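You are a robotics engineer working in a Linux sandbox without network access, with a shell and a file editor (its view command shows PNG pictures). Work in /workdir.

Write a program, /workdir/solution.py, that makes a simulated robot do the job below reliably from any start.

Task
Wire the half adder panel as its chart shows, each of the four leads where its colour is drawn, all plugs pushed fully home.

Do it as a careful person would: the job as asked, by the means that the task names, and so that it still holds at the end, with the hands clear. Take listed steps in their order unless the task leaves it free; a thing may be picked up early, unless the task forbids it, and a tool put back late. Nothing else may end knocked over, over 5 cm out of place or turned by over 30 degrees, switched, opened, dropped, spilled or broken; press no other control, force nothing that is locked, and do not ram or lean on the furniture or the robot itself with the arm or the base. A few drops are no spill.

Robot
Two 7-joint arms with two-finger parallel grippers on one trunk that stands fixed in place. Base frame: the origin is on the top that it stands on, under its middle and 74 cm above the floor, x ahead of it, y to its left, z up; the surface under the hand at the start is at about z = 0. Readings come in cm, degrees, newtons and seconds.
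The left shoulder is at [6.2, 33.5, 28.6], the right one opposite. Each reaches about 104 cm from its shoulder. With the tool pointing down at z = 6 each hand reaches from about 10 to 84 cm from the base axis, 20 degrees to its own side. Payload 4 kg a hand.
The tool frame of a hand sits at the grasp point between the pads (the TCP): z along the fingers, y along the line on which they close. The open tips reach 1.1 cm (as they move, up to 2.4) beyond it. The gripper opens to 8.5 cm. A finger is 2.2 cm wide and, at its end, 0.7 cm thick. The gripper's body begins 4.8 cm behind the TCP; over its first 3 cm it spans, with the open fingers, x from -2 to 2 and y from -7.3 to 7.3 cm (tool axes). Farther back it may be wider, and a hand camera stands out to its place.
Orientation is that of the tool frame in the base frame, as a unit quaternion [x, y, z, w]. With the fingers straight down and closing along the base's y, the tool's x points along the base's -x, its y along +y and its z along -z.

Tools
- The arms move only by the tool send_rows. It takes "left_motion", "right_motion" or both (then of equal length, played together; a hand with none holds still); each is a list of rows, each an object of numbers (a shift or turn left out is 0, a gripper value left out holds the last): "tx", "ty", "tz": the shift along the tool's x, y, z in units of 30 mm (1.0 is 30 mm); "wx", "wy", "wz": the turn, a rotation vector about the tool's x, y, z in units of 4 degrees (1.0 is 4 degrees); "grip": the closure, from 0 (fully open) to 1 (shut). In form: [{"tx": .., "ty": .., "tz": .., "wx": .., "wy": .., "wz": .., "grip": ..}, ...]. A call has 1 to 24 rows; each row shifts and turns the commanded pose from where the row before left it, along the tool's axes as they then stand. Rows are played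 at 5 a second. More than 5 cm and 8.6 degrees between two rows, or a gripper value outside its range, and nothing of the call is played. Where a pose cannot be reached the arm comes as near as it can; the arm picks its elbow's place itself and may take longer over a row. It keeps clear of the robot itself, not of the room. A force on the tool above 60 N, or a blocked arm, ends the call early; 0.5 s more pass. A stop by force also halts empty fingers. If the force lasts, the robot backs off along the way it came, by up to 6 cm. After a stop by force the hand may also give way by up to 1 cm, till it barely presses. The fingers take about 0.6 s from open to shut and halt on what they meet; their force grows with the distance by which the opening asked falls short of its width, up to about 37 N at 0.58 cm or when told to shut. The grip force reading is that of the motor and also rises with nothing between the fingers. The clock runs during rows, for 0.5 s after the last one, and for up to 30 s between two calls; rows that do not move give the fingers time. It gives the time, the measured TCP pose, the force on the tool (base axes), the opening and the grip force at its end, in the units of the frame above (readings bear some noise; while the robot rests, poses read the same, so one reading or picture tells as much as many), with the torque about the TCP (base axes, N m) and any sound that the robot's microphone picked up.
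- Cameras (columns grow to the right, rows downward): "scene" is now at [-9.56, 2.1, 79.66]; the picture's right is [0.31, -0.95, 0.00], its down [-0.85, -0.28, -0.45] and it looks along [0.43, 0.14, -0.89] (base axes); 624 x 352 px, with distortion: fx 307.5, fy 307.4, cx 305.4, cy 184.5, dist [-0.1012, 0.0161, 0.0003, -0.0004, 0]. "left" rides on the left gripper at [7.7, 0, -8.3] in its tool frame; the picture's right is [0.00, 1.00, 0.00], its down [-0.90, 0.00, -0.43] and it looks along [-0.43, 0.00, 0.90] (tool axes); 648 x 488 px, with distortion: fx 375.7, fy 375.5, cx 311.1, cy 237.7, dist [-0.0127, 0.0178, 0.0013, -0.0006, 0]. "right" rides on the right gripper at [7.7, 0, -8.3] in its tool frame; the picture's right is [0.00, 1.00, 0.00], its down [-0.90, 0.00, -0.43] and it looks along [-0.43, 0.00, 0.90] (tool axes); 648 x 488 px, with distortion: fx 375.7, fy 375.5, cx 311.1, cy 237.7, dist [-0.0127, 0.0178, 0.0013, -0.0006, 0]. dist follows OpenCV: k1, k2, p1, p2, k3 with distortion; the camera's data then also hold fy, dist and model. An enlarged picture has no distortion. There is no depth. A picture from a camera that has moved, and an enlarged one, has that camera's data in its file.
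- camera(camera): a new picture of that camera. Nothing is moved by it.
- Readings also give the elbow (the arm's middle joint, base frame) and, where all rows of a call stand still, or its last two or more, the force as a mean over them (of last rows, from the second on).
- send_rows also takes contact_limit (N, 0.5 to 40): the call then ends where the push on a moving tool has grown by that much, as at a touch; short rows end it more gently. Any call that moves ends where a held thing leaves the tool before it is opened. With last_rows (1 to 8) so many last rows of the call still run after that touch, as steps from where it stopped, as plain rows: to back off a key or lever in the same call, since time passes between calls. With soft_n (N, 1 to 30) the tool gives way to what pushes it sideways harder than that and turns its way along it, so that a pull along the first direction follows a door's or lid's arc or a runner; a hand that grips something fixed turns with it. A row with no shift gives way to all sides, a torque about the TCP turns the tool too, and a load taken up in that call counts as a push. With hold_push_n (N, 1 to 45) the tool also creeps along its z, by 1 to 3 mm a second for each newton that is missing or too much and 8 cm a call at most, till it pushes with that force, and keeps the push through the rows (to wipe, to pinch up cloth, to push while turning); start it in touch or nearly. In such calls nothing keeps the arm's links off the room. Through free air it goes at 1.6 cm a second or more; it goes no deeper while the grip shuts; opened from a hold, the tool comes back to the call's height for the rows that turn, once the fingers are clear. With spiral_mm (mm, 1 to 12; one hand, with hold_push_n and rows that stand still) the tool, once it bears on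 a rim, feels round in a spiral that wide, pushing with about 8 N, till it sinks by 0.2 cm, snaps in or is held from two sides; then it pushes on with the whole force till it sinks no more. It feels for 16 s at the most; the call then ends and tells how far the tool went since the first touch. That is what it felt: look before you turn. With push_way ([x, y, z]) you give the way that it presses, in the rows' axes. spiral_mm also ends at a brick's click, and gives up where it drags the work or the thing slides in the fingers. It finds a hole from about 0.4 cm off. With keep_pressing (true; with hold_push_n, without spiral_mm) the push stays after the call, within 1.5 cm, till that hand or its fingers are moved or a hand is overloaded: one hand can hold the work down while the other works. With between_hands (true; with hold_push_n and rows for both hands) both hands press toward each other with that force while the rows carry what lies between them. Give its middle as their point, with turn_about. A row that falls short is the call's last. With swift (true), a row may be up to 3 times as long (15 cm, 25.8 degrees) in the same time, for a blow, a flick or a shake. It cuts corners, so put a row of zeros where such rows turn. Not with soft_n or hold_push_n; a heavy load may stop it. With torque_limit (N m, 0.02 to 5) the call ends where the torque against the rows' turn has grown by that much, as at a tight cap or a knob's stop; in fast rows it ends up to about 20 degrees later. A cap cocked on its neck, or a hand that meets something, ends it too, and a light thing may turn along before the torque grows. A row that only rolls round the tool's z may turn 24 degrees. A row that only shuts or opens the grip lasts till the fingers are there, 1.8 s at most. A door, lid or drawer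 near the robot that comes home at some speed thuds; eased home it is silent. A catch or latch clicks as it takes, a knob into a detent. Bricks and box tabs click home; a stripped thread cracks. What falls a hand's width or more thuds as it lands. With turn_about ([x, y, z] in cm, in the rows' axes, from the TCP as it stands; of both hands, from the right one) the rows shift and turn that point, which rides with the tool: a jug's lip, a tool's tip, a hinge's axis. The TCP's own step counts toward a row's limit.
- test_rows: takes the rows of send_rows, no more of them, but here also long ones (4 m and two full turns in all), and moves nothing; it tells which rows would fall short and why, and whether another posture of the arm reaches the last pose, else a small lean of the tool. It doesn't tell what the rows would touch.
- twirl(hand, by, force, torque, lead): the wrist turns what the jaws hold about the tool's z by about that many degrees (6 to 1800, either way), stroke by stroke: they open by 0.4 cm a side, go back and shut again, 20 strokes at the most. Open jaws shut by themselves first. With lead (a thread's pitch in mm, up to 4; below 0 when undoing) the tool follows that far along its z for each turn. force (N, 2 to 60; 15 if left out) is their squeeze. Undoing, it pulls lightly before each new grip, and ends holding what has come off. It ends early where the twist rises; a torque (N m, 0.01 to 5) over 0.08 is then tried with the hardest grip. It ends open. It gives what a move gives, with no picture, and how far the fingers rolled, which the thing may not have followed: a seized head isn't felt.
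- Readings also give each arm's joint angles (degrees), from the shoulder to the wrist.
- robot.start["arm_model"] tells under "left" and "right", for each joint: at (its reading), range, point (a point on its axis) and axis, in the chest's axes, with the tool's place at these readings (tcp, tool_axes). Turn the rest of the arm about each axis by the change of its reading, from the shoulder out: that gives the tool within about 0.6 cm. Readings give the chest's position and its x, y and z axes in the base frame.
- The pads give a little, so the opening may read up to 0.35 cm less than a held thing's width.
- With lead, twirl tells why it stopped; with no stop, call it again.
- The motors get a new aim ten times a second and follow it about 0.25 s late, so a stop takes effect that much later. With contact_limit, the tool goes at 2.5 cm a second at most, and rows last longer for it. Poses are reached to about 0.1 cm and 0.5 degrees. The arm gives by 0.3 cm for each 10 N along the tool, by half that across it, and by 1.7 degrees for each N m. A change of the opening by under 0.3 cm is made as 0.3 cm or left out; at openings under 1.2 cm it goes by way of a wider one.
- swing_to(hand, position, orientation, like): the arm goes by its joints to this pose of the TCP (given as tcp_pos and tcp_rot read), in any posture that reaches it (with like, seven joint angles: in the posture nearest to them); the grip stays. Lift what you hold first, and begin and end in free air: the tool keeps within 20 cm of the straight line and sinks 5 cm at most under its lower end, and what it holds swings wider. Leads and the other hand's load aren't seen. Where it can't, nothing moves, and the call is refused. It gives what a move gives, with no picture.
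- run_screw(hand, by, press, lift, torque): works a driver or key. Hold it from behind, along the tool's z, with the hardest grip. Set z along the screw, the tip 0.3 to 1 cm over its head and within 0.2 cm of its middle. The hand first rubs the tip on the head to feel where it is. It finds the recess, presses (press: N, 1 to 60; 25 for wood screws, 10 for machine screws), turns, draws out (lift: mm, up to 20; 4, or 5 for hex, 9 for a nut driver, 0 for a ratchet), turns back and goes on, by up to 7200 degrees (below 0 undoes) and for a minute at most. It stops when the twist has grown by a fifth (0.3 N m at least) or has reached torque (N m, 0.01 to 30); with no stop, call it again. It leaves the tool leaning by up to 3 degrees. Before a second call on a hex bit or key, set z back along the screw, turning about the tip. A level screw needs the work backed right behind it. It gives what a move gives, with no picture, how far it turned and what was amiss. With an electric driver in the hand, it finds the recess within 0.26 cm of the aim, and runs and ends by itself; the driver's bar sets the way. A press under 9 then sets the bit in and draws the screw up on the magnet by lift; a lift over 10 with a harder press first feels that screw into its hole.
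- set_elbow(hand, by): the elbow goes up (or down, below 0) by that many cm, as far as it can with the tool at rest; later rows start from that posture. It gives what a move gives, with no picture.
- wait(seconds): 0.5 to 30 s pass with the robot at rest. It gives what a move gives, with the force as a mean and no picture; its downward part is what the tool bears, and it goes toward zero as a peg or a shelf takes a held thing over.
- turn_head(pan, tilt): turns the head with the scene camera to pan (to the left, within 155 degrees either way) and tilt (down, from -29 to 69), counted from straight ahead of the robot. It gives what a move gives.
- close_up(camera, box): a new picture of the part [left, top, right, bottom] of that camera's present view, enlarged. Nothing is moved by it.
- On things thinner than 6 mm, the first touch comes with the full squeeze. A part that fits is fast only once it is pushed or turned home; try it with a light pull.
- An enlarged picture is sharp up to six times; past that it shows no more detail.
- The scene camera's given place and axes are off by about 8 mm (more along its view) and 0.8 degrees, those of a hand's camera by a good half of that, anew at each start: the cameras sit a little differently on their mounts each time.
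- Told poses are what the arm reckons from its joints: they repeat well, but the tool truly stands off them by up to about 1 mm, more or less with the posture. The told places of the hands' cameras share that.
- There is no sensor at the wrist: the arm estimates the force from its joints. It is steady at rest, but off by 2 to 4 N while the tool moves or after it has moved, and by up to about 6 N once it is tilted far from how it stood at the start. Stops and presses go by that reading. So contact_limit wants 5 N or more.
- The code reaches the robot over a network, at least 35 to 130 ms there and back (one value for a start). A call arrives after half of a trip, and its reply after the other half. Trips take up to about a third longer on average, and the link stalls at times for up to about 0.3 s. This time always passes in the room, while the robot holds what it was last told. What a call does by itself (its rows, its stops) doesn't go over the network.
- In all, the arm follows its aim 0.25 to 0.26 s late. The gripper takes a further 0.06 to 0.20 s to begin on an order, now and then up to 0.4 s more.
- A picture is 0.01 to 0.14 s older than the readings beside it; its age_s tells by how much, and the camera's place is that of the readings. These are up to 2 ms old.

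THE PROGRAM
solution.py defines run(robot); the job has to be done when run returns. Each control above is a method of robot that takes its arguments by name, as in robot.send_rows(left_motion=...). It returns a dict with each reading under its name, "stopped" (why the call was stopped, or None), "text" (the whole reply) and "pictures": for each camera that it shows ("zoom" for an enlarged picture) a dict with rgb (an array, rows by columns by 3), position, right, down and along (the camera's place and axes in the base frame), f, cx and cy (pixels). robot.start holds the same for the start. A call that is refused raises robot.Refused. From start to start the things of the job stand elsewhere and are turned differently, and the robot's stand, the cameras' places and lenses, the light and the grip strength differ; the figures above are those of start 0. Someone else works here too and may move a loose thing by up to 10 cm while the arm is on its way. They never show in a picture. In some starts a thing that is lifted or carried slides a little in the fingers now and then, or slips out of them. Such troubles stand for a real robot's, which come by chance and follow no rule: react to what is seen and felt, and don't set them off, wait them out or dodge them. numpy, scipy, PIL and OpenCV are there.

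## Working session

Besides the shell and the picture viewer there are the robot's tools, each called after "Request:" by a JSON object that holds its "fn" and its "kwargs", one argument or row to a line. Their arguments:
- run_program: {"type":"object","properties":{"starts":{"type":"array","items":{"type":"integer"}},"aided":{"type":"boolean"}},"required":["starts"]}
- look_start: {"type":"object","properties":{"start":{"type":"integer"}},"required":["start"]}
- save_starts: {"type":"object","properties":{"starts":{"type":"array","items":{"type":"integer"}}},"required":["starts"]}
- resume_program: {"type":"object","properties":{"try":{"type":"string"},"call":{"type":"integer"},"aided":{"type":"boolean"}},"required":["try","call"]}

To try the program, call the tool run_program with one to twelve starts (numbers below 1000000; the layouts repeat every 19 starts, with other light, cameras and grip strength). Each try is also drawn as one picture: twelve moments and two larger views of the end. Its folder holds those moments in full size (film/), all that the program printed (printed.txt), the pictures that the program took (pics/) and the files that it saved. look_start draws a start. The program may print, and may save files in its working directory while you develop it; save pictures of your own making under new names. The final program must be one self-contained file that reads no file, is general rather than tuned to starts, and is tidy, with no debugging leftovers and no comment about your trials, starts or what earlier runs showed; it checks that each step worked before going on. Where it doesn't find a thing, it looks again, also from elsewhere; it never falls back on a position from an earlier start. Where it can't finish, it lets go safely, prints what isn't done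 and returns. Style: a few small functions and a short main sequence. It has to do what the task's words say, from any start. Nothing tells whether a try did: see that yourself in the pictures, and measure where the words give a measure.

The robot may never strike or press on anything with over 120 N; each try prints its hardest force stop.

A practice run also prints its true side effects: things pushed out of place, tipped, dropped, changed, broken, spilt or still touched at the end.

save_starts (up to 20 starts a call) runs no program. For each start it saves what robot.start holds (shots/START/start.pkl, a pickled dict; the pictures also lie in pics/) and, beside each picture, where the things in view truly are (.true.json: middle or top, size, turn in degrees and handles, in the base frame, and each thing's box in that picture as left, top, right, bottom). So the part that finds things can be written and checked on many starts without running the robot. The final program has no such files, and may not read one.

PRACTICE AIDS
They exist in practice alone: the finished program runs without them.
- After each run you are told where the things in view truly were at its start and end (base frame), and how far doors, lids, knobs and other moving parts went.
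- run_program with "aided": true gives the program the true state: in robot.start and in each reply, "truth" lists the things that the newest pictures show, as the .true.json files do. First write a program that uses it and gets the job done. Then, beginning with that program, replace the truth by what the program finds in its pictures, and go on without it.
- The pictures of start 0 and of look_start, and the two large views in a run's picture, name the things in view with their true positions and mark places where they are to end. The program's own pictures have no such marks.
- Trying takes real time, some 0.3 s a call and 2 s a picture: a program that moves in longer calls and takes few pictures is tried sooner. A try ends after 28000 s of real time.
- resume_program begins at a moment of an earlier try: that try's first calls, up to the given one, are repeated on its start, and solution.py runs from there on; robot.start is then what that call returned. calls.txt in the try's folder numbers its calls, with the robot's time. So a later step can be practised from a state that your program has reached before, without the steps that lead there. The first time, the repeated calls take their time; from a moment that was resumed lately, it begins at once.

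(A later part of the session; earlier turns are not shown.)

View /workdir/pics/m.png

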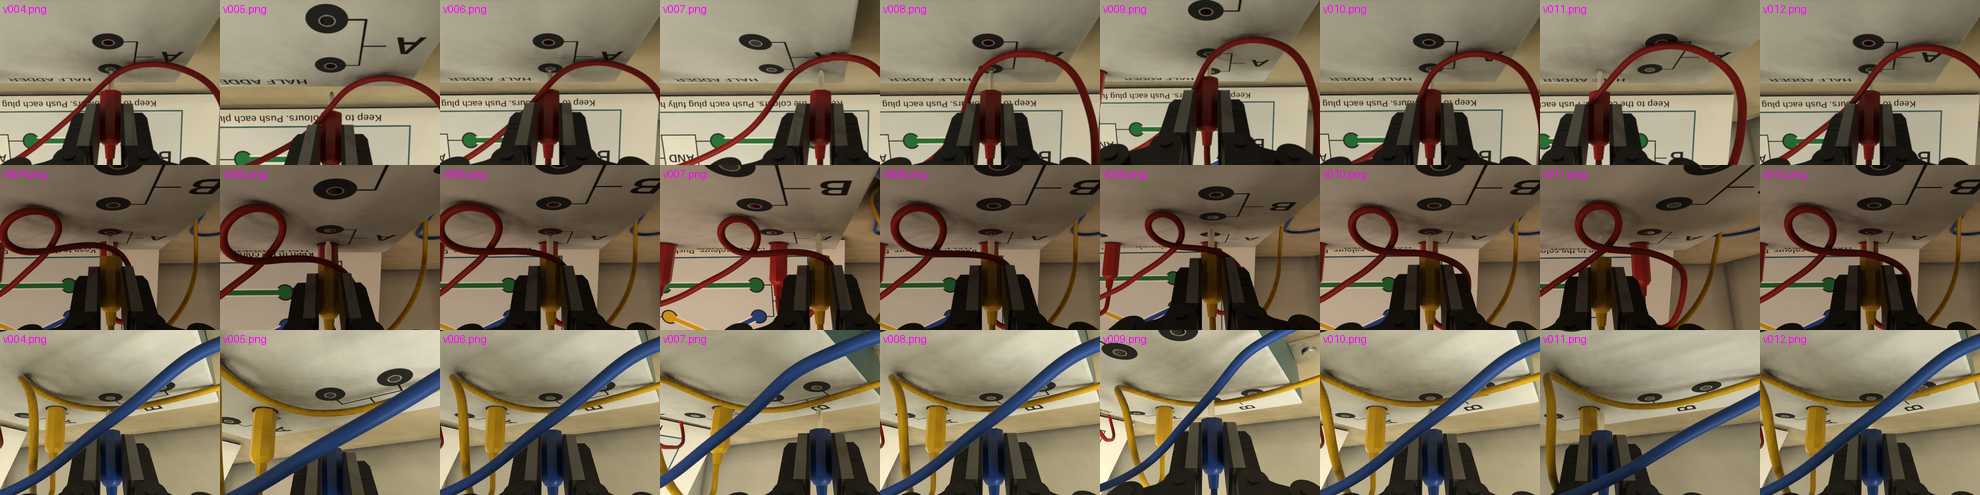

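```bash
cd /workdir && ls && wc -l src/*.py && cat build.sh && cat src/0_head.py && cat src/1_vision.py
```

```text
build.sh
dev
pics
runs
shots
solution.py
src
src_v1
src_v2
src_v3
src_v4
src_v5
start0
  131 src/0_head.py
  313 src/1_vision.py
  378 src/2_arms.py
  542 src/3_task.py
 1364 total
#!/bin/sh
cd /workdir
if [ "$1" = final ]; then cat src/*.py > solution.py; else cat src/*.py dev/hooks.py $1 > solution.py; fi
python -c "import ast;ast.parse(open('solution.py').read())"; wc -l solution.py
"""Wires the half adder panel as its chart shows.

A plug that lies flat is taken with the hand leaning by about 45 degrees, so that a quarter turn
stands it upright with the hand leaning the other way and its camera facing pin and socket.
Lengths are in cm and angles in degrees. A pose is a 4 x 4 matrix in the base frame. A plug's
frame sits in the middle of its body's front face, with z along the pin.
"""
from contextlib import suppress
from functools import reduce
from itertools import islice, product

import cv2
import numpy as np
from scipy.ndimage import map_coordinates
from scipy.optimize import least_squares, linear_sum_assignment
from scipy.sparse import csr_matrix
from scipy.sparse.csgraph import dijkstra
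from scipy.spatial.transform import Rotation

EX, EY, UP = np.eye(3)
RANDOM = np.random.default_rng(0)

# The panel, from the middle of its sockets: the input column, then the gate column, far to near.
SOCKETS = np.array([[x, y, 0.0] for y in (4.2, -4.2) for x in (5.4, 2.2, -2.2, -5.4)])
SOCKET_NAMES = ["A upper", "A lower", "B upper", "B lower", "XOR upper", "XOR lower", "AND upper", "AND lower"]
ORDER = (4, 0, 1, 5, 2, 6, 7, 3)
SOCKET_RADIUS = 0.73
PANEL_TOP = 3.4

# The chart leans back and draws the sockets enlarged.
CHART_SLOPE, CHART_SCALE = 62.0, 1.49

# Each lead's colour as log(red / green) and log(blue / green), after white balance.
HUES = {"red": (1.45, -0.1), "yellow": (0.27, -1.8), "blue": (-0.55, 0.75), "green": (-1.0, -0.6)}

# The plug: its pin's length, and its eight-sided body as (z, half the width across flats).
PIN = 1.4
BODY = np.array([[r * np.cos(a) / np.cos(np.pi / 8), r * np.sin(a) / np.cos(np.pi / 8), z]
                 for z, r in ((0.0, 0.55), (-0.06, 0.61), (-2.67, 0.61), (-3.02, 0.44), (-3.1, 0.3))
                 for a in np.pi / 8 + np.arange(8) * np.pi / 4])
NOSE, TAIL = np.maximum(BODY[:24], [-1, -1, -0.3]), np.minimum(BODY[8:], [1, 1, -2.3])
MIDDLE = np.array([0, 0, -1.5])
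OUTLINE_POINTS = 72
CORD_REACH = 26.0

PIN_DOWN = np.diag([1.0, -1.0, -1.0])

# Boxes, from the table under the sockets' middle: table, two walls, panel, and the kit next to it.
# The table's lies a little low, since the fingertips may come close to it.
FIXTURES = np.array([[(-99, -199, -50), (99, 99, -0.5)], [(-99, 30.3, -50), (99, 99, 199)],
                     [(46, -199, -50), (99, 99, 199)], [(-8.2, -12.9, -50), (8.2, 8.95, PANEL_TOP)],
                     [(-20, -99, -50), (99, -37, 7.5)], [(-20, -99, -50), (99, -48, 14)], [(19, -99, -50), (99, -38, 28)]])
MAST = [((0, 0, 0), (0, 0, 6), 5.0), ((6.7, 0, 9.3), (-8, 0, 13.3), 4.0), ((0, 0, 12), (-15, 0, 70), 3.0),
        ((-15, 0, 74), (-10, 2, 80), 9.0)]

# Balls that enclose the hand: x, y, z and radius in the tool frame.
HAND_BALLS = np.array([(x, side * y, z, r) for side in (1, -1) for x, y, z, r in (
    (-0.75, 1.45, 2.0, 0.35), (0.75, 1.45, 2.0, 0.35), (-0.45, 1.8, 1.2, 0.7), (0.45, 1.8, 1.2, 0.7),
    (-0.45, 1.8, 0.1, 0.7), (0.45, 1.8, 0.1, 0.7), (0, 1.9, -1.6, 1.4), (0, 2.8, -4, 2.0), (0, 4.7, -6.8, 1.9),
    (0, 1.6, -6.8, 2.4), (5.6, 2.4, -15.4, 2.6))]
    + [(0, 0, z, r) for z, r in ((-10.5, 4.2), (-15, 4.7), (-20, 4.8), (-25.5, 5.3), (-31, 5.8))]
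    + [(8.35, 0, -10, 2.0), (5.5, 0, -11.5, 1.8), (-4, 0, -10.5, 2.6)])
# Balls that enclose the arm: joint, share of the link beyond it, offset along the joint's axis, and radius.
ARM_BALLS = ([(1, share, 0, 6.3) for share in (0.35, 0.55, 0.8)] + [(3, share, 0, 5.8) for share in (0.25, 0.5, 0.75)]
             + [(joint, 0, side * offset, r) for joint, offset, r in ((3, 3.3, 6.2), (5, 4.2, 4.6)) for side in (1, -1)])

JAWS_OPEN = 0.76
FINGER_TIP = np.array([[-1.1, 0, 2.35], [1.1, 0, 2.35]])
CAMERA_AT = np.array([7.7, 0.0, -8.3])
HOVER, TRAVEL_FLOOR = 13.8, 10.5
LONGEST_SWING = np.array([60, 50, 60, 50, 80, 60, 130])
GIVE = 0.015  # cm per newton across the tool; twice that along it
SWITCH_COST = 80
LOOKOUTS = (-19, 16, 0, -32, 25)
TRIES = 4
# Each push on a plug in newtons, with how far the plug may still seem to stand out after it.
PUSHES = ((33, 0.07), (36, 0.1), (39, 0.12))
# The same allowance for each inspection of the whole panel.
ALLOWANCES = (0.035, 0.06, 0.09, 0.12, 0.12)


class Setback(Exception):
    """A step did not work; the caller may look again and start over."""


# ---------------------------------------------------------------- geometry

def unit(v):
    return v / np.linalg.norm(v, axis=-1, keepdims=True)


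def turn(axis, degrees):
    """Rotation matrices about one axis, for any array of angles."""
    angle = np.radians(np.asarray(degrees, float))[..., None, None]
    cross = np.cross(np.eye(3), axis)
    return np.eye(3) + np.sin(angle) * cross + (1 - np.cos(angle)) * (cross @ cross)


def pose(position=(0, 0, 0), rotation=np.eye(3)):
    matrix = np.eye(4)
    matrix[:3, :3], matrix[:3, 3] = rotation, position
    return matrix


def nudge(x):
    """The pose of a shift followed by a rotation vector."""
    return pose(x[:3], Rotation.from_rotvec(x[3:6], degrees=True).as_matrix())


def place(frame, points):
    return np.asarray(points, float) @ frame[:3, :3].T + frame[:3, 3]


def shifted(frame, by):
    return pose(frame[:3, 3] + by, frame[:3, :3])


def axes_of(z, y):
    """The rotation with this z axis and its y axis as near to y as can be."""
    x = unit(np.cross(y, z))
    return np.stack([x, np.cross(z, x), z], -1)


def segment_distance(points, a, b):
    along = np.clip((points - a) @ (b - a) / ((b - a) @ (b - a)), 0, 1)
    return np.linalg.norm(points - a - along[..., None] * (b - a), axis=-1)


def circle(count):
    return turn(UP, np.arange(count) * 360 / count) @ EX


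# ---------------------------------------------------------------- vision

class View:
    """A picture and the camera that took it; mount corrects where that sits on its hand."""

    def __init__(self, picture, white=(1, 1, 1), hand=np.eye(4), mount=np.eye(4)):
        self.picture, self.hand = picture, hand
        self.rgb = picture["rgb"].astype(np.float32) / np.float32(white)
        told = pose(picture["position"], np.stack([picture[k] for k in ("right", "down", "along")], 1))
        self.on_hand = np.linalg.inv(hand) @ told
        self.remount(mount)
        self.focal = np.array([picture["f"], picture.get("fy", picture["f"])])
        self.centre = np.array([picture["cx"], picture["cy"]])
        self.dist = np.array(picture.get("dist", np.zeros(5)), float)
        self.smooth = cv2.GaussianBlur(self.rgb, (0, 0), 0.8)
        self.tints = {}

    def remount(self, mount):
        self.frame = self.hand @ self.on_hand @ mount
        self.eye = self.frame[:3, 3]

    def pixels(self, points):
        local = (points - self.eye) @ self.frame[:3, :3]
        x, y = np.moveaxis(np.clip(local[..., :2] / np.maximum(local[..., 2:], 0.1), -1.5, 1.5), -1, 0)
        k1, k2, p1, p2, _ = self.dist
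        r = x * x + y * y
        gain = 1 + k1 * r + k2 * r * r + 2 * p1 * y + 2 * p2 * x
        return self.centre + self.focal * np.stack([x * gain + p2 * r, y * gain + p1 * r], -1)

    def ray(self, pixel):
        x, y = cv2.undistortPoints(((pixel - self.centre) / self.focal).reshape(1, 1, 2), np.eye(3), self.dist).ravel()
        return unit(self.frame[:3, :3] @ [x, y, 1])

    def scale(self, point):
        """Pixels per cm at a point."""
        return self.focal[0] / max((point - self.eye) @ self.frame[:3, 2], 1.0)

    def covers(self, pixels):
        return ((pixels > 6) & (pixels < np.array(self.rgb.shape[1::-1]) - 7)).all(-1)

    def shows(self, points):
        return self.covers(self.pixels(points))

    def sample(self, image, points):
        return read_pixels(image, self.pixels(points))

    def tint(self, colour=None):
        """Per pixel, 0 to 1: how surely it has that lead's colour, or that of any lead."""
        if colour is None:
            return reduce(np.maximum, map(self.tint, HUES))
        if colour not in self.tints:
            hue = np.array(HUES[colour], np.float32)
            chroma = np.log((self.smooth[..., ::2] + 4) / (self.smooth[..., 1:2] + 4))
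            along, aside = chroma @ hue / (hue @ hue), np.abs(chroma @ [hue[1], -hue[0]]) / (hue @ hue)
            self.tints[colour] = (np.clip((along - 0.25) / 0.25, 0, 1) * (aside < 0.42 * along)).astype(np.float32)
        return self.tints[colour]


def read_pixels(image, pixels):
    return map_coordinates(image, [pixels[..., 1], pixels[..., 0]], order=1)


def match_dots(view, image, dots, radius, tilt, xs, ys):
    """Where a pattern of bright dots, standing on the table's top, best fits an image: score and pose."""
    rim = np.vstack([0.6 * radius * circle(6), 1.45 * radius * circle(6)])
    pattern = (dots[:, None] + rim @ tilt.T).reshape(-1, 3)
    wanted = unit(np.tile(np.repeat([1.0, -1.0], 6), len(dots)))

    def best(spots, yaws):
        scores = []
        for yaw in yaws:
            seen = view.sample(image, spots[:, None] + pattern @ turn(UP, yaw).T)
            seen -= seen.mean(1, keepdims=True)
            scores.append(seen @ wanted / (np.linalg.norm(seen, axis=1) + 0.3 * image.std()))
        i, j = np.unravel_index(np.argmax(scores), (len(yaws), len(spots)))
        return scores[i][j], spots[j], yaws[i]

    def grid(x, y):
        return np.stack(np.meshgrid(x, y, 0.0), -1).reshape(-1, 3)

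    _, spot, yaw = best(grid(np.arange(*xs, 0.6 * radius), np.arange(*ys, 0.6 * radius)), np.arange(-18, 19, 4.5))
    fine = np.linspace(-0.6, 0.6, 9) * radius
    score, spot, yaw = best(spot + grid(fine, fine), yaw + np.arange(-4, 4.1, 0.5))
    return score, pose(spot, turn(UP, yaw))


def find_panel(view, xs=(15, 45), ys=(-20, 45), levels=(PANEL_TOP,)):
    """The pose of the middle of the sockets, on whichever level it seems to be, or None."""
    darkness = 255 - view.smooth.max(2)
    matches = [match_dots(view, darkness, SOCKETS + level * UP, SOCKET_RADIUS, np.eye(3), xs, ys) for level in levels]
    best = np.argmax([score for score, _ in matches])
    return shifted(matches[best][1], levels[best] * UP) if matches[best][0] > 0.7 else None


def white_of(view, panel):
    """The camera's colour cast, from the bare strip between the two columns of sockets."""
    strip = place(panel, np.mgrid[-6:6:20j, -2:2:7j, 0:1].T.reshape(-1, 3))
    white = np.array([np.median(view.sample(view.picture["rgb"][..., i].astype(float), strip)) for i in range(3)])
    return white / white[1]


def read_chart(view, panel):
    """The pose of the chart's foot and the colour it draws at each socket, or None."""
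    tilt = turn(EY, -CHART_SLOPE)
    dots = (CHART_SCALE * SOCKETS + [14.6, 3.3, 0]) @ tilt.T
    x, y = panel[:2, 3]
    score, foot = match_dots(view, view.tint(), dots, 1.0, tilt, (x + 8, x + 36), (y - 25, y + 25))
    spots = place(foot, dots[:, None] + 0.5 * circle(8) @ tilt.T)
    ends = 2 * list(HUES)
    shares = np.array([view.sample(view.tint(colour), spots).mean(1) for colour in ends]).T
    sockets, chosen = linear_sum_assignment(-shares)
    # Seven dots settle the eighth, which a cord may cover.
    if score > 0.55 and np.sum(shares[sockets, chosen] > 0.5) >= 7:
        return foot, [ends[i] for i in chosen]
    return None


def socket_middle(view, guess):
    """The middle of a socket's dark ring on the level of the guess, or None if it isn't seen clearly."""
    spokes, radii = circle(48), np.linspace(0.45, 1.0, 40)
    for _ in range(3):
        points = guess + spokes[:, None] * radii[:, None]
        light = view.sample(view.rgb.max(2), points)
        dark, bright = np.percentile(light, [15, 80])
        edges = 0.45 + 0.55 * np.clip((bright - light) / (bright - dark + 1e-6), 0, 1).mean(1)
        fit = least_squares(lambda x: spokes[:, :2] @ x[:2] + x[2] - edges, [0, 0, SOCKET_RADIUS],
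                            loss="cauchy", f_scale=0.02)
        guess = guess + [*fit.x[:2], 0]
    clear = np.mean(np.abs(fit.fun) < 0.04) > 0.65 and abs(fit.x[2] - SOCKET_RADIUS) < 0.06
    return guess if clear and bright > 1.6 * dark and view.shows(points).all() else None


def fit_mount(views, guess):
    """From several views of the sockets: how the camera sits off its told place, and the panel's pose."""
    sightings = []
    for view in views:
        view.remount(np.eye(4))
        rough = find_panel(view, guess[0, 3] + [-4, 4], guess[1, 3] + [-4, 4], PANEL_TOP + np.linspace(-2.4, 2.4, 7))
        found = [] if rough is None else [(s, socket_middle(view, place(rough, s))) for s in SOCKETS]
        found = [(s, view.pixels(middle)) for s, middle in found if middle is not None]
        if len(found) >= 4:
            sightings.append((view, *map(np.array, zip(*found))))
    if len(sightings) < 5:
        return None

    def misfit(x):
        errors = [x[:6], [(x[8] - PANEL_TOP) * 40]]
        for view, sockets, pixels in sightings:
            view.remount(nudge(x))
            errors.append((view.pixels(sockets @ turn(UP, x[9]).T + x[6:9]) - pixels).ravel())
        return np.concatenate(errors)

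    fit = least_squares(misfit, [0] * 6 + [*guess[:3, 3], 0], loss="soft_l1")
    return (nudge(fit.x), pose(fit.x[6:9], turn(UP, fit.x[9]))) if np.median(np.abs(fit.fun)) < 1 else None


def silhouette(view, points):
    """The corners of a convex shape's outline in a view, its sides, and their outward normals."""
    pixels = view.pixels(points)
    corners = pixels[cv2.convexHull(pixels.astype(np.float32), returnPoints=False).ravel()]
    sides = np.roll(corners, -1, 0) - corners
    return corners, sides, unit(sides) @ [[0, -1], [1, 0]]


def find_edges(view, colour, plug, reach, part):
    """Pixels where the colour ends, within reach of the outline of a plug's body, nose or tail."""
    corners, sides, normals = silhouette(view, place(plug, part))
    run = np.append(0, np.cumsum(np.linalg.norm(sides, axis=1)))
    side, share = np.divmod(np.interp(np.arange(OUTLINE_POINTS) / OUTLINE_POINTS * run[-1], run, range(len(run))), 1)
    corners, sides, normals = (part[side.astype(int)] for part in (corners, sides, normals))
    starts, scale = corners + share[:, None] * sides, view.scale(plug[:3, 3])
    steps = np.arange(-reach * scale - 1, reach * scale + 1.01, 0.2)

    def profile(image, offset):
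        return read_pixels(image, starts[:, None] + normals[:, None] * (steps + offset)[:, None])

    gap, tint = max(2.0, 0.04 * scale), view.tint(colour)
    red, blue = HUES[colour]
    contrast = view.smooth @ np.float32([red, -red - blue, blue])
    drop = (profile(contrast, -1) - profile(contrast, 1)) * np.clip(profile(tint, -gap) - profile(tint, gap) - 0.4, 0, 0.3)
    drop *= np.exp(-0.5 * (steps / steps[-1] / 1.5) ** 2)
    edges = starts + normals * steps[drop.argmax(1)][:, None]
    in_front = normals @ unit(view.pixels(plug[:3, 3]) - view.pixels(place(plug, MIDDLE))) > 0.3
    return edges[(drop.max(1) > 0) & view.covers(edges) & np.where(in_front, part is not TAIL, part is not NOSE)]


def fit_plug(views, colour, guess, slack=(1, 1, 1, 15, 15, 1, 0.03), part=BODY):
    """Fits a plug's pose to its outline; gives it and, for each view, the share of the outline that agrees.

    slack is how far the guess may be off along and about its own x, y and z, and how much stouter
    than it is the plug may look.
    """
    def moved(x):
        return guess @ pose(MIDDLE) @ nudge(np.append(x[:5], 0)) @ pose(-MIDDLE, turn(UP, x[5]))

    def gaps(x):
        points = place(moved(x), part)
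        for view, edges in zip(views, outlines):
            (corners, _, normals), scale = silhouette(view, points), view.scale(points[0])
            gap = (edges @ normals.T - (corners * normals).sum(1)).max(1) - x[6] * scale
            yield gap / (reaches[-1] * (7 + 0.12 * scale))

    def misfit(x):
        gap = np.concatenate(list(gaps(x)))
        return np.append(0.4 * gap / (1 + (gap / max(1.0, 0.8 * reach / reaches[-1])) ** 2) ** 0.45, x / slack)

    x, reaches = np.zeros(7), (0.5, 0.25, 0.1, 0.04, 0.02) if part is NOSE else (0.45, 0.45, 0.2, 0.1)
    for reach in reaches:
        outlines = [find_edges(view, colour, moved(x), reach, part) for view in views]
        x = least_squares(misfit, x, x_scale=slack, max_nfev=20).x
    return moved(x), np.array([np.exp(-(gap / 2) ** 2).sum() / OUTLINE_POINTS for gap in gaps(x)])


def best_fit(view, colour, guesses, slack, part=BODY):
    """The fit to one view that agrees best, from several guesses: its pose and its share."""
    fits = [fit_plug([view], colour, guess, slack, part) for guess in guesses]
    plug, shares = max(fits, key=lambda fit: fit[1][0])
    return plug, shares[0]


def fit_held(view, colour, guess):
    """A held plug's pose. The curve of its front edge tells how it has pivoted between the pads."""
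    whole, share = best_fit(view, colour, [guess], (0.03, 0.1, 0.5, 0.7, 2, 1, 0.03))
    guess = whole if share > 0.25 else guess
    rolled = [guess @ pose(rotation=turn(UP, roll)) for roll in (0, 15, -15)]
    plug, share = best_fit(view, colour, rolled, (0.1, 0.07, 0.5, 0.7, 10, 20, 0.008), NOSE)
    return pose(plug[:3, 3], axes_of(plug[:3, 2], guess[:3, 1])) if share > 0.31 else guess


def rise_of(view, colour, socket, part=BODY):
    """How far a plug stands out of its socket, or NaN if it isn't seen there."""
    facing = axes_of(-UP, np.cross(socket - view.eye, UP))
    guesses = [pose(socket + rise * UP, facing) for rise in (0, 0.3, 0.6)]
    plug, share = best_fit(view, colour, guesses, (0.02, 0.1, 0.5, 1.5, 1, 1, 0.03), part)
    return plug[2, 3] - socket[2] if share > 0.35 else np.nan


def levelled(rises):
    """The rises of all plugs in one view, less the plane that they share, which is the camera's error."""
    plane = np.c_[SOCKETS[:, :2] / 10, np.ones(len(SOCKETS))]
    fit = least_squares(lambda x: np.append(np.nan_to_num(rises - plane @ x), x * [0.2, 0.2, 0.03]), np.zeros(3),
                        loss="soft_l1", f_scale=0.015)
    return rises - plane @ fit.x


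def likeness(views, colour, middles, pins):
    """How well plugs with these middles and pin directions match the colour in the views, up to 1."""
    marks = np.array([(z, side, 1 / 15) for z in (-1.2, -0.6, 0, 0.6, 1.1) for side in (-0.35, 0, 0.35)]
                     + [(z, side, -1 / 20) for z in (-1.0, 0, 1.0) for side in (-0.9, 0.9)]
                     + [(1.9, side, -1 / 12) for side in (-0.35, 0, 0.35)]
                     + [(-1.95, side, -1 / 20) for side in (-0.55, 0.55)]
                     + [(z, 0, 1 / 8) for z in (-1.8, -2.1)])
    total = 0
    for view in views:
        across = unit(np.cross(pins, middles - view.eye))
        points = middles[:, None] + marks[:, :1] * pins[:, None] + marks[:, 1:2] * across[:, None]
        total = total + view.sample(view.tint(colour), points) @ marks[:, 2] / 1.25
    return total / len(views)


def thick_spots(view, colour):
    """Pixels where the colour is as wide as a plug's body, which a cord is not."""
    scale = view.focal[0] / (view.eye[2] - 2) * abs(view.frame[2, 2])
    # The wide closing bridges another lead's cord that lies across the plug.
    own, any_lead = (cv2.morphologyEx((tint > 0.5).astype(np.uint8), cv2.MORPH_CLOSE, np.ones((2 * int(gap * scale) + 3,) * 2))
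                     for tint, gap in ((view.tint(colour), 0.3), (view.tint(), 0.04)))
    depth = cv2.distanceTransform(own & any_lead, cv2.DIST_L2, 5)
    count, labels, stats, _ = cv2.connectedComponentsWithStats((depth > 0.33 * scale).astype(np.uint8))
    for i in range(1, count):
        area = stats[i, cv2.CC_STAT_AREA] / scale ** 2
        if 0.25 < area < 9:
            spots = np.argwhere(labels == i)[:, ::-1].astype(float)
            yield spots.mean(0)
            if area > 2.2:
                yield from spots[np.linspace(0, len(spots) - 1, 8).astype(int)[1:-1]]


def find_plugs(views, colour):
    """Rough poses of the plugs of one colour that some views show, the likeliest first."""
    pins = (turn(UP, np.arange(0, 360, 15))[:, None] @ turn(EY, [-25, 0, 25, 50, 75]) @ EX).reshape(-1, 3)
    heights, found, plugs = np.arange(0.6, 7, 0.5), [], []
    for view, spot in [(view, spot) for view in views for spot in thick_spots(view, colour)]:
        ray = view.ray(spot)
        middles = view.eye + ray * ((heights - view.eye[2]) / min(ray[2], -0.1))[:, None]
        tried = np.repeat(middles, len(pins), 0), np.tile(pins, (len(middles), 1))
        for spread in (0.5, 0.3, 0.15, 0.08, 0.04):
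            scores = likeness(views, colour, *tried) - 0.04 * np.abs(tried[1][:, 2]) - 0.015 * np.abs(tried[0][:, 2] - 0.6)
            middle, pin = (np.repeat(part[np.argsort(-scores)[:8]], 60, 0) for part in tried)
            tried = (middle + RANDOM.normal(0, spread, middle.shape), unit(pin + RANDOM.normal(0, spread / 2, pin.shape)))
        found.append((scores.max(), middle[0], pin[0]))
    for score, middle, pin in sorted(found, key=lambda hit: -hit[0]):
        apart = [np.linalg.norm(np.cross(place(plug, MIDDLE) - middle, unit(middle - view.eye)))
                 for plug in plugs for view in views]
        if score > 0.6 and min(apart, default=9) > 1.6:
            plugs.append(lying_pose(middle + 1.5 * pin, pin))
    return plugs


def settled(plug, eye):
    """Where a plug that seems to lie about on the table really lies, along the line of sight from this eye."""
    middle, pin = place(plug, MIDDLE), plug[:3, 2]
    pin = unit(pin * [1, 1, abs(pin[2]) > 0.05])
    gap = place(lying_pose(middle + 1.5 * pin, pin), np.vstack([BODY, (PIN + 0.1) * UP]))[:, 2].min()
    if gap > 0.6:
        return lying_pose(plug[:3, 3], plug[:3, 2])
    return lying_pose(middle + 1.5 * pin - gap * (eye - middle) / (eye - middle)[2], pin)


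def lying_pose(face, pin):
    """A plug's pose with its y axis level and its x axis upward."""
    return pose(face, axes_of(pin, np.cross(pin, UP) + 1e-9 * EY))
```

```bash
cd /workdir && cat src/2_arms.py
```

```text
# ---------------------------------------------------------------- the room and the arms

class Room:
    """What is known of the bench, and so what the arms must keep clear of."""

    def __init__(self):
        self.panel, self.chart, self.wiring = None, None, None
        self.loose = {colour: [] for colour in HUES}
        self.seated, self.views, self.setbacks = set(), [], 0

    def whim(self, count):
        """Random extra costs that grow with the setbacks in a row, so that a new try goes another way."""
        return 50 * self.setbacks * RANDOM.random(count)

    def socket(self, index):
        return place(self.panel, SOCKETS[index])

    def partner(self, index):
        """The socket at the other end of the same lead."""
        return next(other for other in ORDER if other != index and self.wiring[other] == self.wiring[index])

    def anchor(self, colour):
        """Where a lead's cord leaves its first plug, once that is plugged in."""
        return next((self.socket(index) + 4 * UP for index in self.seated if self.wiring[index] == colour), None)

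    def is_loose(self, plug):
        """Whether what looks like a plug is neither plugged in nor part of the chart or the kit."""
        middle = place(plug, MIDDLE)
        in_socket = any(np.linalg.norm((middle - self.socket(index))[:2]) < 0.9 for index in self.seated)
        return not in_socket and middle[2] < 8 and self.distance(middle, []) > -0.5

    def note(self, views, colour, plugs):
        """Replaces the loose plugs of one colour that these views should show by those that they do show."""
        unseen = [plug for plug in self.loose[colour] if not all(view.shows(place(plug, MIDDLE)) for view in views)]
        self.loose[colour] = [plug for plug in plugs if self.is_loose(plug)] + unseen

    def crowding(self, socket, hand):
        """A cost for the plugs that are plugged in under a hand at a socket, and so in its camera's way."""
        eye = place(hand, CAMERA_AT)
        return sum(250 / (1 + (segment_distance(other[:2], socket[:2], eye[:2]) / 1.5) ** 3)
                   for other in map(self.socket, self.seated) if np.linalg.norm(other - socket) > 1)

    def is_bare(self, points):
        """Whether the latest views show no lead at any of these points."""
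        return np.min([view.sample(view.tint(), points) for view in self.views], 0).max() < 0.5

    def boxes(self):
        """Frame, low corner and high corner of the table, walls, panel, neighbouring kit and chart."""
        table = pose(self.panel[:3, 3] - PANEL_TOP * UP)
        chart = pose([12, 0, 0]) if self.chart is None else self.chart
        half_width = 40 if self.chart is None else 22.5
        return [(table, *corners) for corners in FIXTURES] + [
            (table @ chart @ pose(rotation=turn(EY, -CHART_SLOPE)), (0, -half_width, -15), (31, half_width, 1))]

    def rods(self, but=None):
        """Ends and radius of the mast's parts and of every known plug but the one at a point."""
        plugs = sum(self.loose.values(), []) + [pose(self.socket(index), PIN_DOWN) for index in self.seated]
        return MAST + [(*place(plug, [[0, 0, -0.2], [0, 0, -3.1]]), 0.62) for plug in plugs
                       if but is None or np.linalg.norm(plug[:3, 3] - but) > 0.3]

    def distance(self, points, rods):
        gaps = [segment_distance(points, np.array(a), np.array(b)) - radius for a, b, radius in rods]
        for frame, low, high in self.boxes():
            local = place(np.linalg.inv(frame), points)
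            out = np.maximum(low - local, local - high)
            gaps.append(np.linalg.norm(np.maximum(out, 0), axis=-1) + np.minimum(out.max(-1), 0))
        return reduce(np.minimum, gaps)


class Kinematics:
    """An arm's joints. Postures are rows of seven joint angles."""

    def __init__(self, start, side):
        model = start["arm_model"][side]
        self.at, self.axes = np.array(model["at"]), unit(np.array(model["axis"]))
        self.limits = np.array(model["range"], float).T
        self.points = np.array(model["point"] + [model["tcp"]]) + start["chest position"]
        self.tool = Rotation.from_quat(start[f"{side}_tcp_rot"]).as_matrix()
        self.signs = np.array([-1, 1, 1, 1, 1, 1, 1] if side == "left" else [1, 1, -1, 1, -1, 1, -1])
        self.shoulder = np.append(self.points[0, :2], self.points[1, 2])
        self.lengths = np.linalg.norm(np.diff(self.points[1::2], axis=0), axis=1)

    def forward(self, q):
        """Points on the joints' axes and the TCP, the tool's rotation, and the joints' axes."""
        rotation = np.broadcast_to(np.eye(3), q.shape[:-1] + (3, 3))
        points, axes = [np.broadcast_to(self.points[0], q.shape[:-1] + (3,))], []
        for j, axis in enumerate(self.axes):
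            axes.append(rotation @ axis)
            rotation = rotation @ turn(axis, q[..., j] - self.at[j])
            points.append(points[-1] + rotation @ (self.points[j + 1] - self.points[j]))
        return np.stack(points, -2), rotation @ self.tool, np.stack(axes, -2)

    def slack(self, q):
        return np.minimum(q - self.limits[0], self.limits[1] - q).min(-1)

    def postures(self, target):
        """Postures that roughly reach a pose, for a range of places of the elbow."""
        upper, fore, hand = self.lengths
        to_wrist = place(target, [0, 0, -hand]) - self.shoulder
        span, way = np.linalg.norm(to_wrist), unit(to_wrist)
        along = (upper ** 2 - fore ** 2 + span ** 2) / (2 * span)
        if abs(along) > upper - 1:
            return np.zeros((0, 7))
        aside = turn(way, np.arange(-70, 71, 10)) @ unit(UP - way * way[2])
        elbow = along * way + np.sqrt(upper ** 2 - along ** 2) * aside
        u, f = unit(elbow), unit(to_wrist - elbow)
        hinge = np.cross(u, f)
        first = Rotation.from_matrix(axes_of(u, hinge)).as_euler("ZYZ", degrees=True)
        last = Rotation.from_matrix(axes_of(f, hinge).swapaxes(1, 2) @ target[:3, :3]).as_euler("ZYZ", degrees=True)
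        bend = np.degrees(np.arccos((u * f).sum(-1)))[:, None]
        q = np.vstack([np.hstack([a, bend, b + [0, 0, 180]])
                       for a in (first, first * [1, -1, 1] + [180, 0, 180])
                       for b in (last, last * [1, -1, 1] + [180, 0, 180])])
        q = (q * self.signs + 180) % 360 - 180
        return q[self.slack(q) > 4]

    def refine(self, q, position, rotation=None):
        """Brings postures to a position, and to a rotation if given, by the least joint motion."""
        for _ in range(3):
            points, tool, axes = self.forward(q)
            effect, error = np.cross(axes, points[:, 7:] - points[:, :7]), position - points[:, 7]
            if rotation is not None:
                effect = np.concatenate([effect, 20 * axes], -1)
                error = np.hstack([error, 20 * Rotation.from_matrix(rotation @ tool.swapaxes(1, 2)).as_rotvec()])
            damped = effect.swapaxes(1, 2) @ effect + np.eye(error.shape[1])
            q = q + np.degrees(effect @ np.linalg.solve(damped, error[..., None]))[..., 0]
        return q


class Arm(Kinematics):
    """One arm with its camera: plans clear of the room, moves and looks."""

    def __init__(self, robot, side, readings, room):
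        super().__init__(robot.start, side)
        self.robot, self.side, self.readings, self.room = robot, side, readings, room
        self.other, self.parked, self.unloaded = None, False, np.zeros(3)
        self.lead, self.hold = None, None  # The held plug's colour, and the tool's pose in that plug's frame.
        self.lens = View(robot.start["pictures"][side], hand=self.tcp)
        self.mount, self.white = np.eye(4), np.ones(3)

    def reading(self, name):
        return np.array(self.readings[f"{self.side}_{name}"], float)

    @property
    def q(self):
        return self.reading("joint angles")

    @property
    def tcp(self):
        return pose(self.reading("tcp_pos"), Rotation.from_quat(self.reading("tcp_rot")).as_matrix())

    @property
    def plug(self):
        """The pose of the held plug."""
        return self.tcp @ np.linalg.inv(self.hold)

    @property
    def tip(self):
        return place(self.plug, PIN * UP)

    @property
    def tilt(self):
        """How far the held plug is from standing upright."""
        return np.degrees(np.arccos(np.clip(-self.plug[2, 2], -1, 1)))

    @property
    def has_plug(self):
        return 1.05 < self.reading("gripper_width") < 1.45

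    # Planning

    def clearance(self, q, rods):
        """For each posture, the least gap of the fingertips and that of all the rest."""
        points, tool, axes = self.forward(q)
        links = [points[:, j] + share * (points[:, j + 2] - points[:, j]) + offset * axes[:, j]
                 for j, share, offset, _ in ARM_BALLS]
        balls = np.concatenate([points[:, 7:] + HAND_BALLS[:, :3] @ tool.swapaxes(1, 2), np.stack(links, 1)], 1)
        columns = [(arm.shoulder * [1, 1, 0], arm.shoulder, 5.2) for arm in (self, self.other)]
        gaps = self.room.distance(balls, rods + columns) - np.append(HAND_BALLS[:, 3], [r for *_, r in ARM_BALLS])
        tips = np.append(HAND_BALLS[:, 3] < 1, np.zeros(len(ARM_BALLS), bool))
        return gaps[:, tips].min(1), gaps[:, ~tips].min(1)

    def rods(self):
        points = self.forward(self.q)[0]
        return [(points[a], points[a + 2], radius) for a, radius in ((1, 7), (3, 6.5), (5, 10))]

    def stances(self, paths, but=None, penalties=None):
        """For some paths of poses: postures from which rows can follow one, their costs, and which it is."""
        found = [(np.zeros((0, 7)), np.zeros(0), np.zeros(0, int))]
        rods = self.room.rods(but) + (self.other.rods() if self.other.parked else [])
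        for index, poses in enumerate(paths):
            trail = [self.postures(poses[0])]
            if not len(trail[0]):
                continue
            for target in poses:
                trail.append(self.refine(trail[-1], target[:3, 3], target[:3, :3]))
            trail = np.array(trail[1:])
            tips, rest = np.reshape(self.clearance(np.vstack(trail), rods), (2, len(poses), -1)).min(1)
            slack, drift = self.slack(trail).min(0), np.abs(trail - trail[0]).max((0, 2))
            awkward = 200 * self.forward(trail[-1])[2][:, 3, 2] ** 2 + 0.3 * np.abs(trail[-1, :, 2])
            tight = 150 * np.maximum(0, 0.5 - tips) + 60 * np.maximum(0, 1.5 - rest) + 4 * np.maximum(0, 15 - slack)
            good = (tips > 0) & (rest > 0) & (slack > 5) & (drift < 40)
            costs = tight + awkward + (penalties[index] if penalties else 0)
            found.append((trail[0, good], costs[good], np.full(good.sum(), index)))
        return [np.concatenate(part) for part in zip(*found)]

    def has_room(self, targets, but=None):
        """For each of some poses near the present one, whether the arm fits there."""
        targets = np.array(targets)
        q = self.refine(np.tile(self.q, (len(targets), 1)), targets[:, :3, 3], targets[:, :3, :3])
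        return (np.minimum(*self.clearance(q, self.room.rods(but))) > 0) & (self.slack(q) > 2)

    def tether(self, goals, drag):
        """The far end of the held lead, and how far from it the hand may go; a loose end may be dragged a bit."""
        anchor = self.room.anchor(self.lead)
        if anchor is not None:
            return anchor, CORD_REACH
        for plug in self.room.loose.get(self.lead, []):
            ends = self.forward(np.vstack([goals, self.q]))[0][:, 7]
            return plug[:3, 3], np.linalg.norm(ends - plug[:3, 3], axis=1).max(initial=CORD_REACH) + drag
        return np.zeros(3), np.inf

    def leeway(self, q, tether):
        """For each posture on a journey, the least of the arm's gaps and of the cord's slack."""
        tcps = self.forward(q)[0][:, 7]
        gaps = self.clearance(q, self.room.rods() + self.other.rods())[1]
        return np.min([gaps, tcps[:, 2] - TRAVEL_FLOOR, tether[1] - np.linalg.norm(tcps - tether[0], axis=1)], 0)

    def can_swing(self, start, goal, tether):
        q = np.linspace(start, goal, 12)
        gaps, heights = self.leeway(q, tether), self.forward(q)[0][:, 7, 2]
        return gaps.min() > min(0, gaps[0] - 0.2) and heights.min() > heights[[0, -1]].min() - 4

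    def scatter(self, goals, spread, tether):
        """Clear postures on the way to some goals, drawn at random, with the TCP near the straight line."""
        ends = RANDOM.choice(goals, 500)
        share, bend = RANDOM.random((500, 1)), spread * RANDOM.random((500, 1))
        line = (1 - share) * self.tcp[:3, 3] + share * self.forward(ends)[0][:, 7]
        q = (1 - share) * self.q + share * ends + bend * RANDOM.normal(0, 25, (500, 7))
        q = self.refine(q, line + bend * RANDOM.normal([0, 0, 6], 6, (500, 3)))
        return q[(self.slack(q) > 3) & (self.leeway(q, tether) > 0.3)]

    def route(self, goals, costs):
        """The cheapest chain of clear swings to any of the goals: its postures and which goal it is."""
        ranking = np.argsort(costs + effort(self.q, goals))
        for spread in (0.5, 1, 1.3, 1.6, 2, 2) if len(goals) else ():
            chosen = ranking[:int(30 * spread ** 3) + 2]
            tether = self.tether(goals[chosen], spread ** 4)
            nodes = np.vstack([goals[chosen], self.scatter(goals[chosen], spread, tether), self.q])
            links = (effort(nodes[:, None], nodes) + 25) * (np.abs(nodes[:, None] - nodes) < LONGEST_SWING).all(-1)
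            for _ in range(100):
                totals, before = dijkstra(csr_matrix(links), indices=len(nodes) - 1, return_predecessors=True)
                chain = [np.argmin(totals[:len(chosen)] + costs[chosen])]
                while before[chain[0]] >= 0:
                    chain.insert(0, before[chain[0]])
                if len(chain) == 1:
                    break
                blocked = [(a, b) for a, b in zip(chain, chain[1:]) if not self.can_swing(nodes[a], nodes[b], tether)]
                if not blocked:
                    return nodes[chain[1:]], chosen[chain[-1]]
                links[tuple(zip(*blocked))] = 0
        raise Setback(f"the {self.side} arm has no clear way")

    # Moving

    def call(self, control, **arguments):
        try:
            reply = getattr(self.robot, control)(**arguments)
        except self.robot.Refused as refusal:
            raise Setback(f"{control} was refused: {refusal}") from None
        self.readings.update(reply)
        return reply

    def swing(self, q):
        """Swings to a posture; tells whether the robot found a way there."""
        points, tool, _ = self.forward(q)
        try:
            stop = self.call("swing_to", hand=self.side, position=points[7].tolist(), like=q.tolist(),
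                             orientation=Rotation.from_matrix(tool).as_quat().tolist())["stopped"]
        except Setback:
            return False
        self.parked = False
        if stop:
            raise Setback(f"the {self.side} arm was stopped: {stop}")
        return True

    def travel(self, goals, costs, indices):
        """Goes to the cheapest of the stances to which there is a clear route; gives its path's index."""
        costs = costs + self.room.whim(len(goals))
        for refusals in range(1, 11):
            waypoints, best = self.route(goals, costs)
            if all(map(self.swing, waypoints)):
                return indices[best]
            costs = costs + 80 * (effort(goals[best], goals) < 40)
            if refusals % 3 == 0:
                self.shift(2 * UP, contact_limit=12)
        raise Setback(f"the {self.side} arm finds no way")

    def visit(self, paths, *terms):
        """Goes to the first pose of whichever path suits best, with the other arm out of the way; gives the path."""
        self.other.park()
        return paths[self.travel(*self.stances(paths, *terms))]

    def park(self):
        if not self.parked:
            spot = [46, min(1.2 * self.shoulder[1], self.room.panel[1, 3] + 16), 70]
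            goals, costs, indices = self.stances([[pose(spot, turn(EY, 125) @ turn(UP, roll))] for roll in range(0, 360, 30)])
            self.travel(goals, 10 * costs, indices)
            self.parked = True

    def move(self, target, step=3.0, **limits):
        """Goes straight to a pose by rows; tells why it was stopped, if it was."""
        change = np.linalg.inv(self.tcp) @ target
        spin = Rotation.from_matrix(change[:3, :3]).as_rotvec(degrees=True)
        count = 1 + int(max(np.linalg.norm(change[:3, 3]) / step, np.linalg.norm(spin) / 7))
        shifts = Rotation.from_rotvec(np.outer(-np.arange(count) / count, spin), degrees=True).apply(change[:3, 3])
        rows = [dict(zip(("tx", "ty", "tz", "wx", "wy", "wz"), (np.append(shift / 3, spin / 4) / count).tolist()))
                for shift in shifts]
        for first in range(0, count, 24):
            stop = self.call("send_rows", **{f"{self.side}_motion": rows[first:first + 24]}, **limits)["stopped"]
            if stop:
                return stop
        return None

    def shift(self, by, step=3.0, **limits):
        return self.move(shifted(self.tcp, by), step, **limits)

    def aim(self, point, **limits):
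        """Takes the held pin's tip to a point."""
        return self.shift(point - self.tip, **limits)

    def bear(self, force):
        """Presses down, or eases off, till the held plug bears that force and none from the side."""
        for _ in range(12):
            missing, along = force * UP + self.unloaded - self.reading("contact_force"), self.tcp[:3, 2]
            if np.linalg.norm(missing) < 4.5:
                break
            step = -1.2 * GIVE * (missing + along * (along @ missing))
            self.shift(step / max(1, np.linalg.norm(step) / 0.4), 0.15)

    def grip(self, closure):
        self.call("send_rows", **{f"{self.side}_motion": [{"grip": closure}]})

    def look(self, at, zoom):
        """A picture from the hand once it has come to rest, enlarged round a point."""
        self.call("wait", seconds=0.5)
        self.lens.remount(self.mount)
        if zoom == 1:
            picture = self.call("camera", camera=self.side)["pictures"][self.side]
        else:
            size = np.array(self.lens.rgb.shape[1::-1])
            middle = self.lens.pixels(place(self.lens.hand @ np.linalg.inv(self.tcp), at))
            corner = np.clip(middle - size / zoom / 2, 0, size - size / zoom)
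            box = np.append(corner, corner + size / zoom).astype(int).tolist()
            picture = self.call("close_up", camera=self.side, box=box)["pictures"]["zoom"]
        return View(picture, self.white, self.tcp, self.mount)

    def look_along(self, paths, at, zoom):
        """Views of a point from each pose of whichever path suits best."""
        path = self.visit(paths)
        views = [self.look(at, zoom)]
        for target in path[1:]:
            if self.move(target):
                raise Setback(f"the {self.side} arm was stopped")
            views.append(self.look(at, zoom))
        return views


def effort(start, goal):
    """How far the joints have to go, the heavy ones counting more."""
    return np.linalg.norm((goal - start) * [1, 1.5, 1, 1, 0.7, 0.7, 0.6], axis=-1)


def handiest(arms, paths, *terms):
    """The arm that is best placed for any of some paths."""
    return min(arms, key=lambda arm: arm.stances(paths, *terms)[1].min(initial=1e4) + SWITCH_COST * arm.parked)
```

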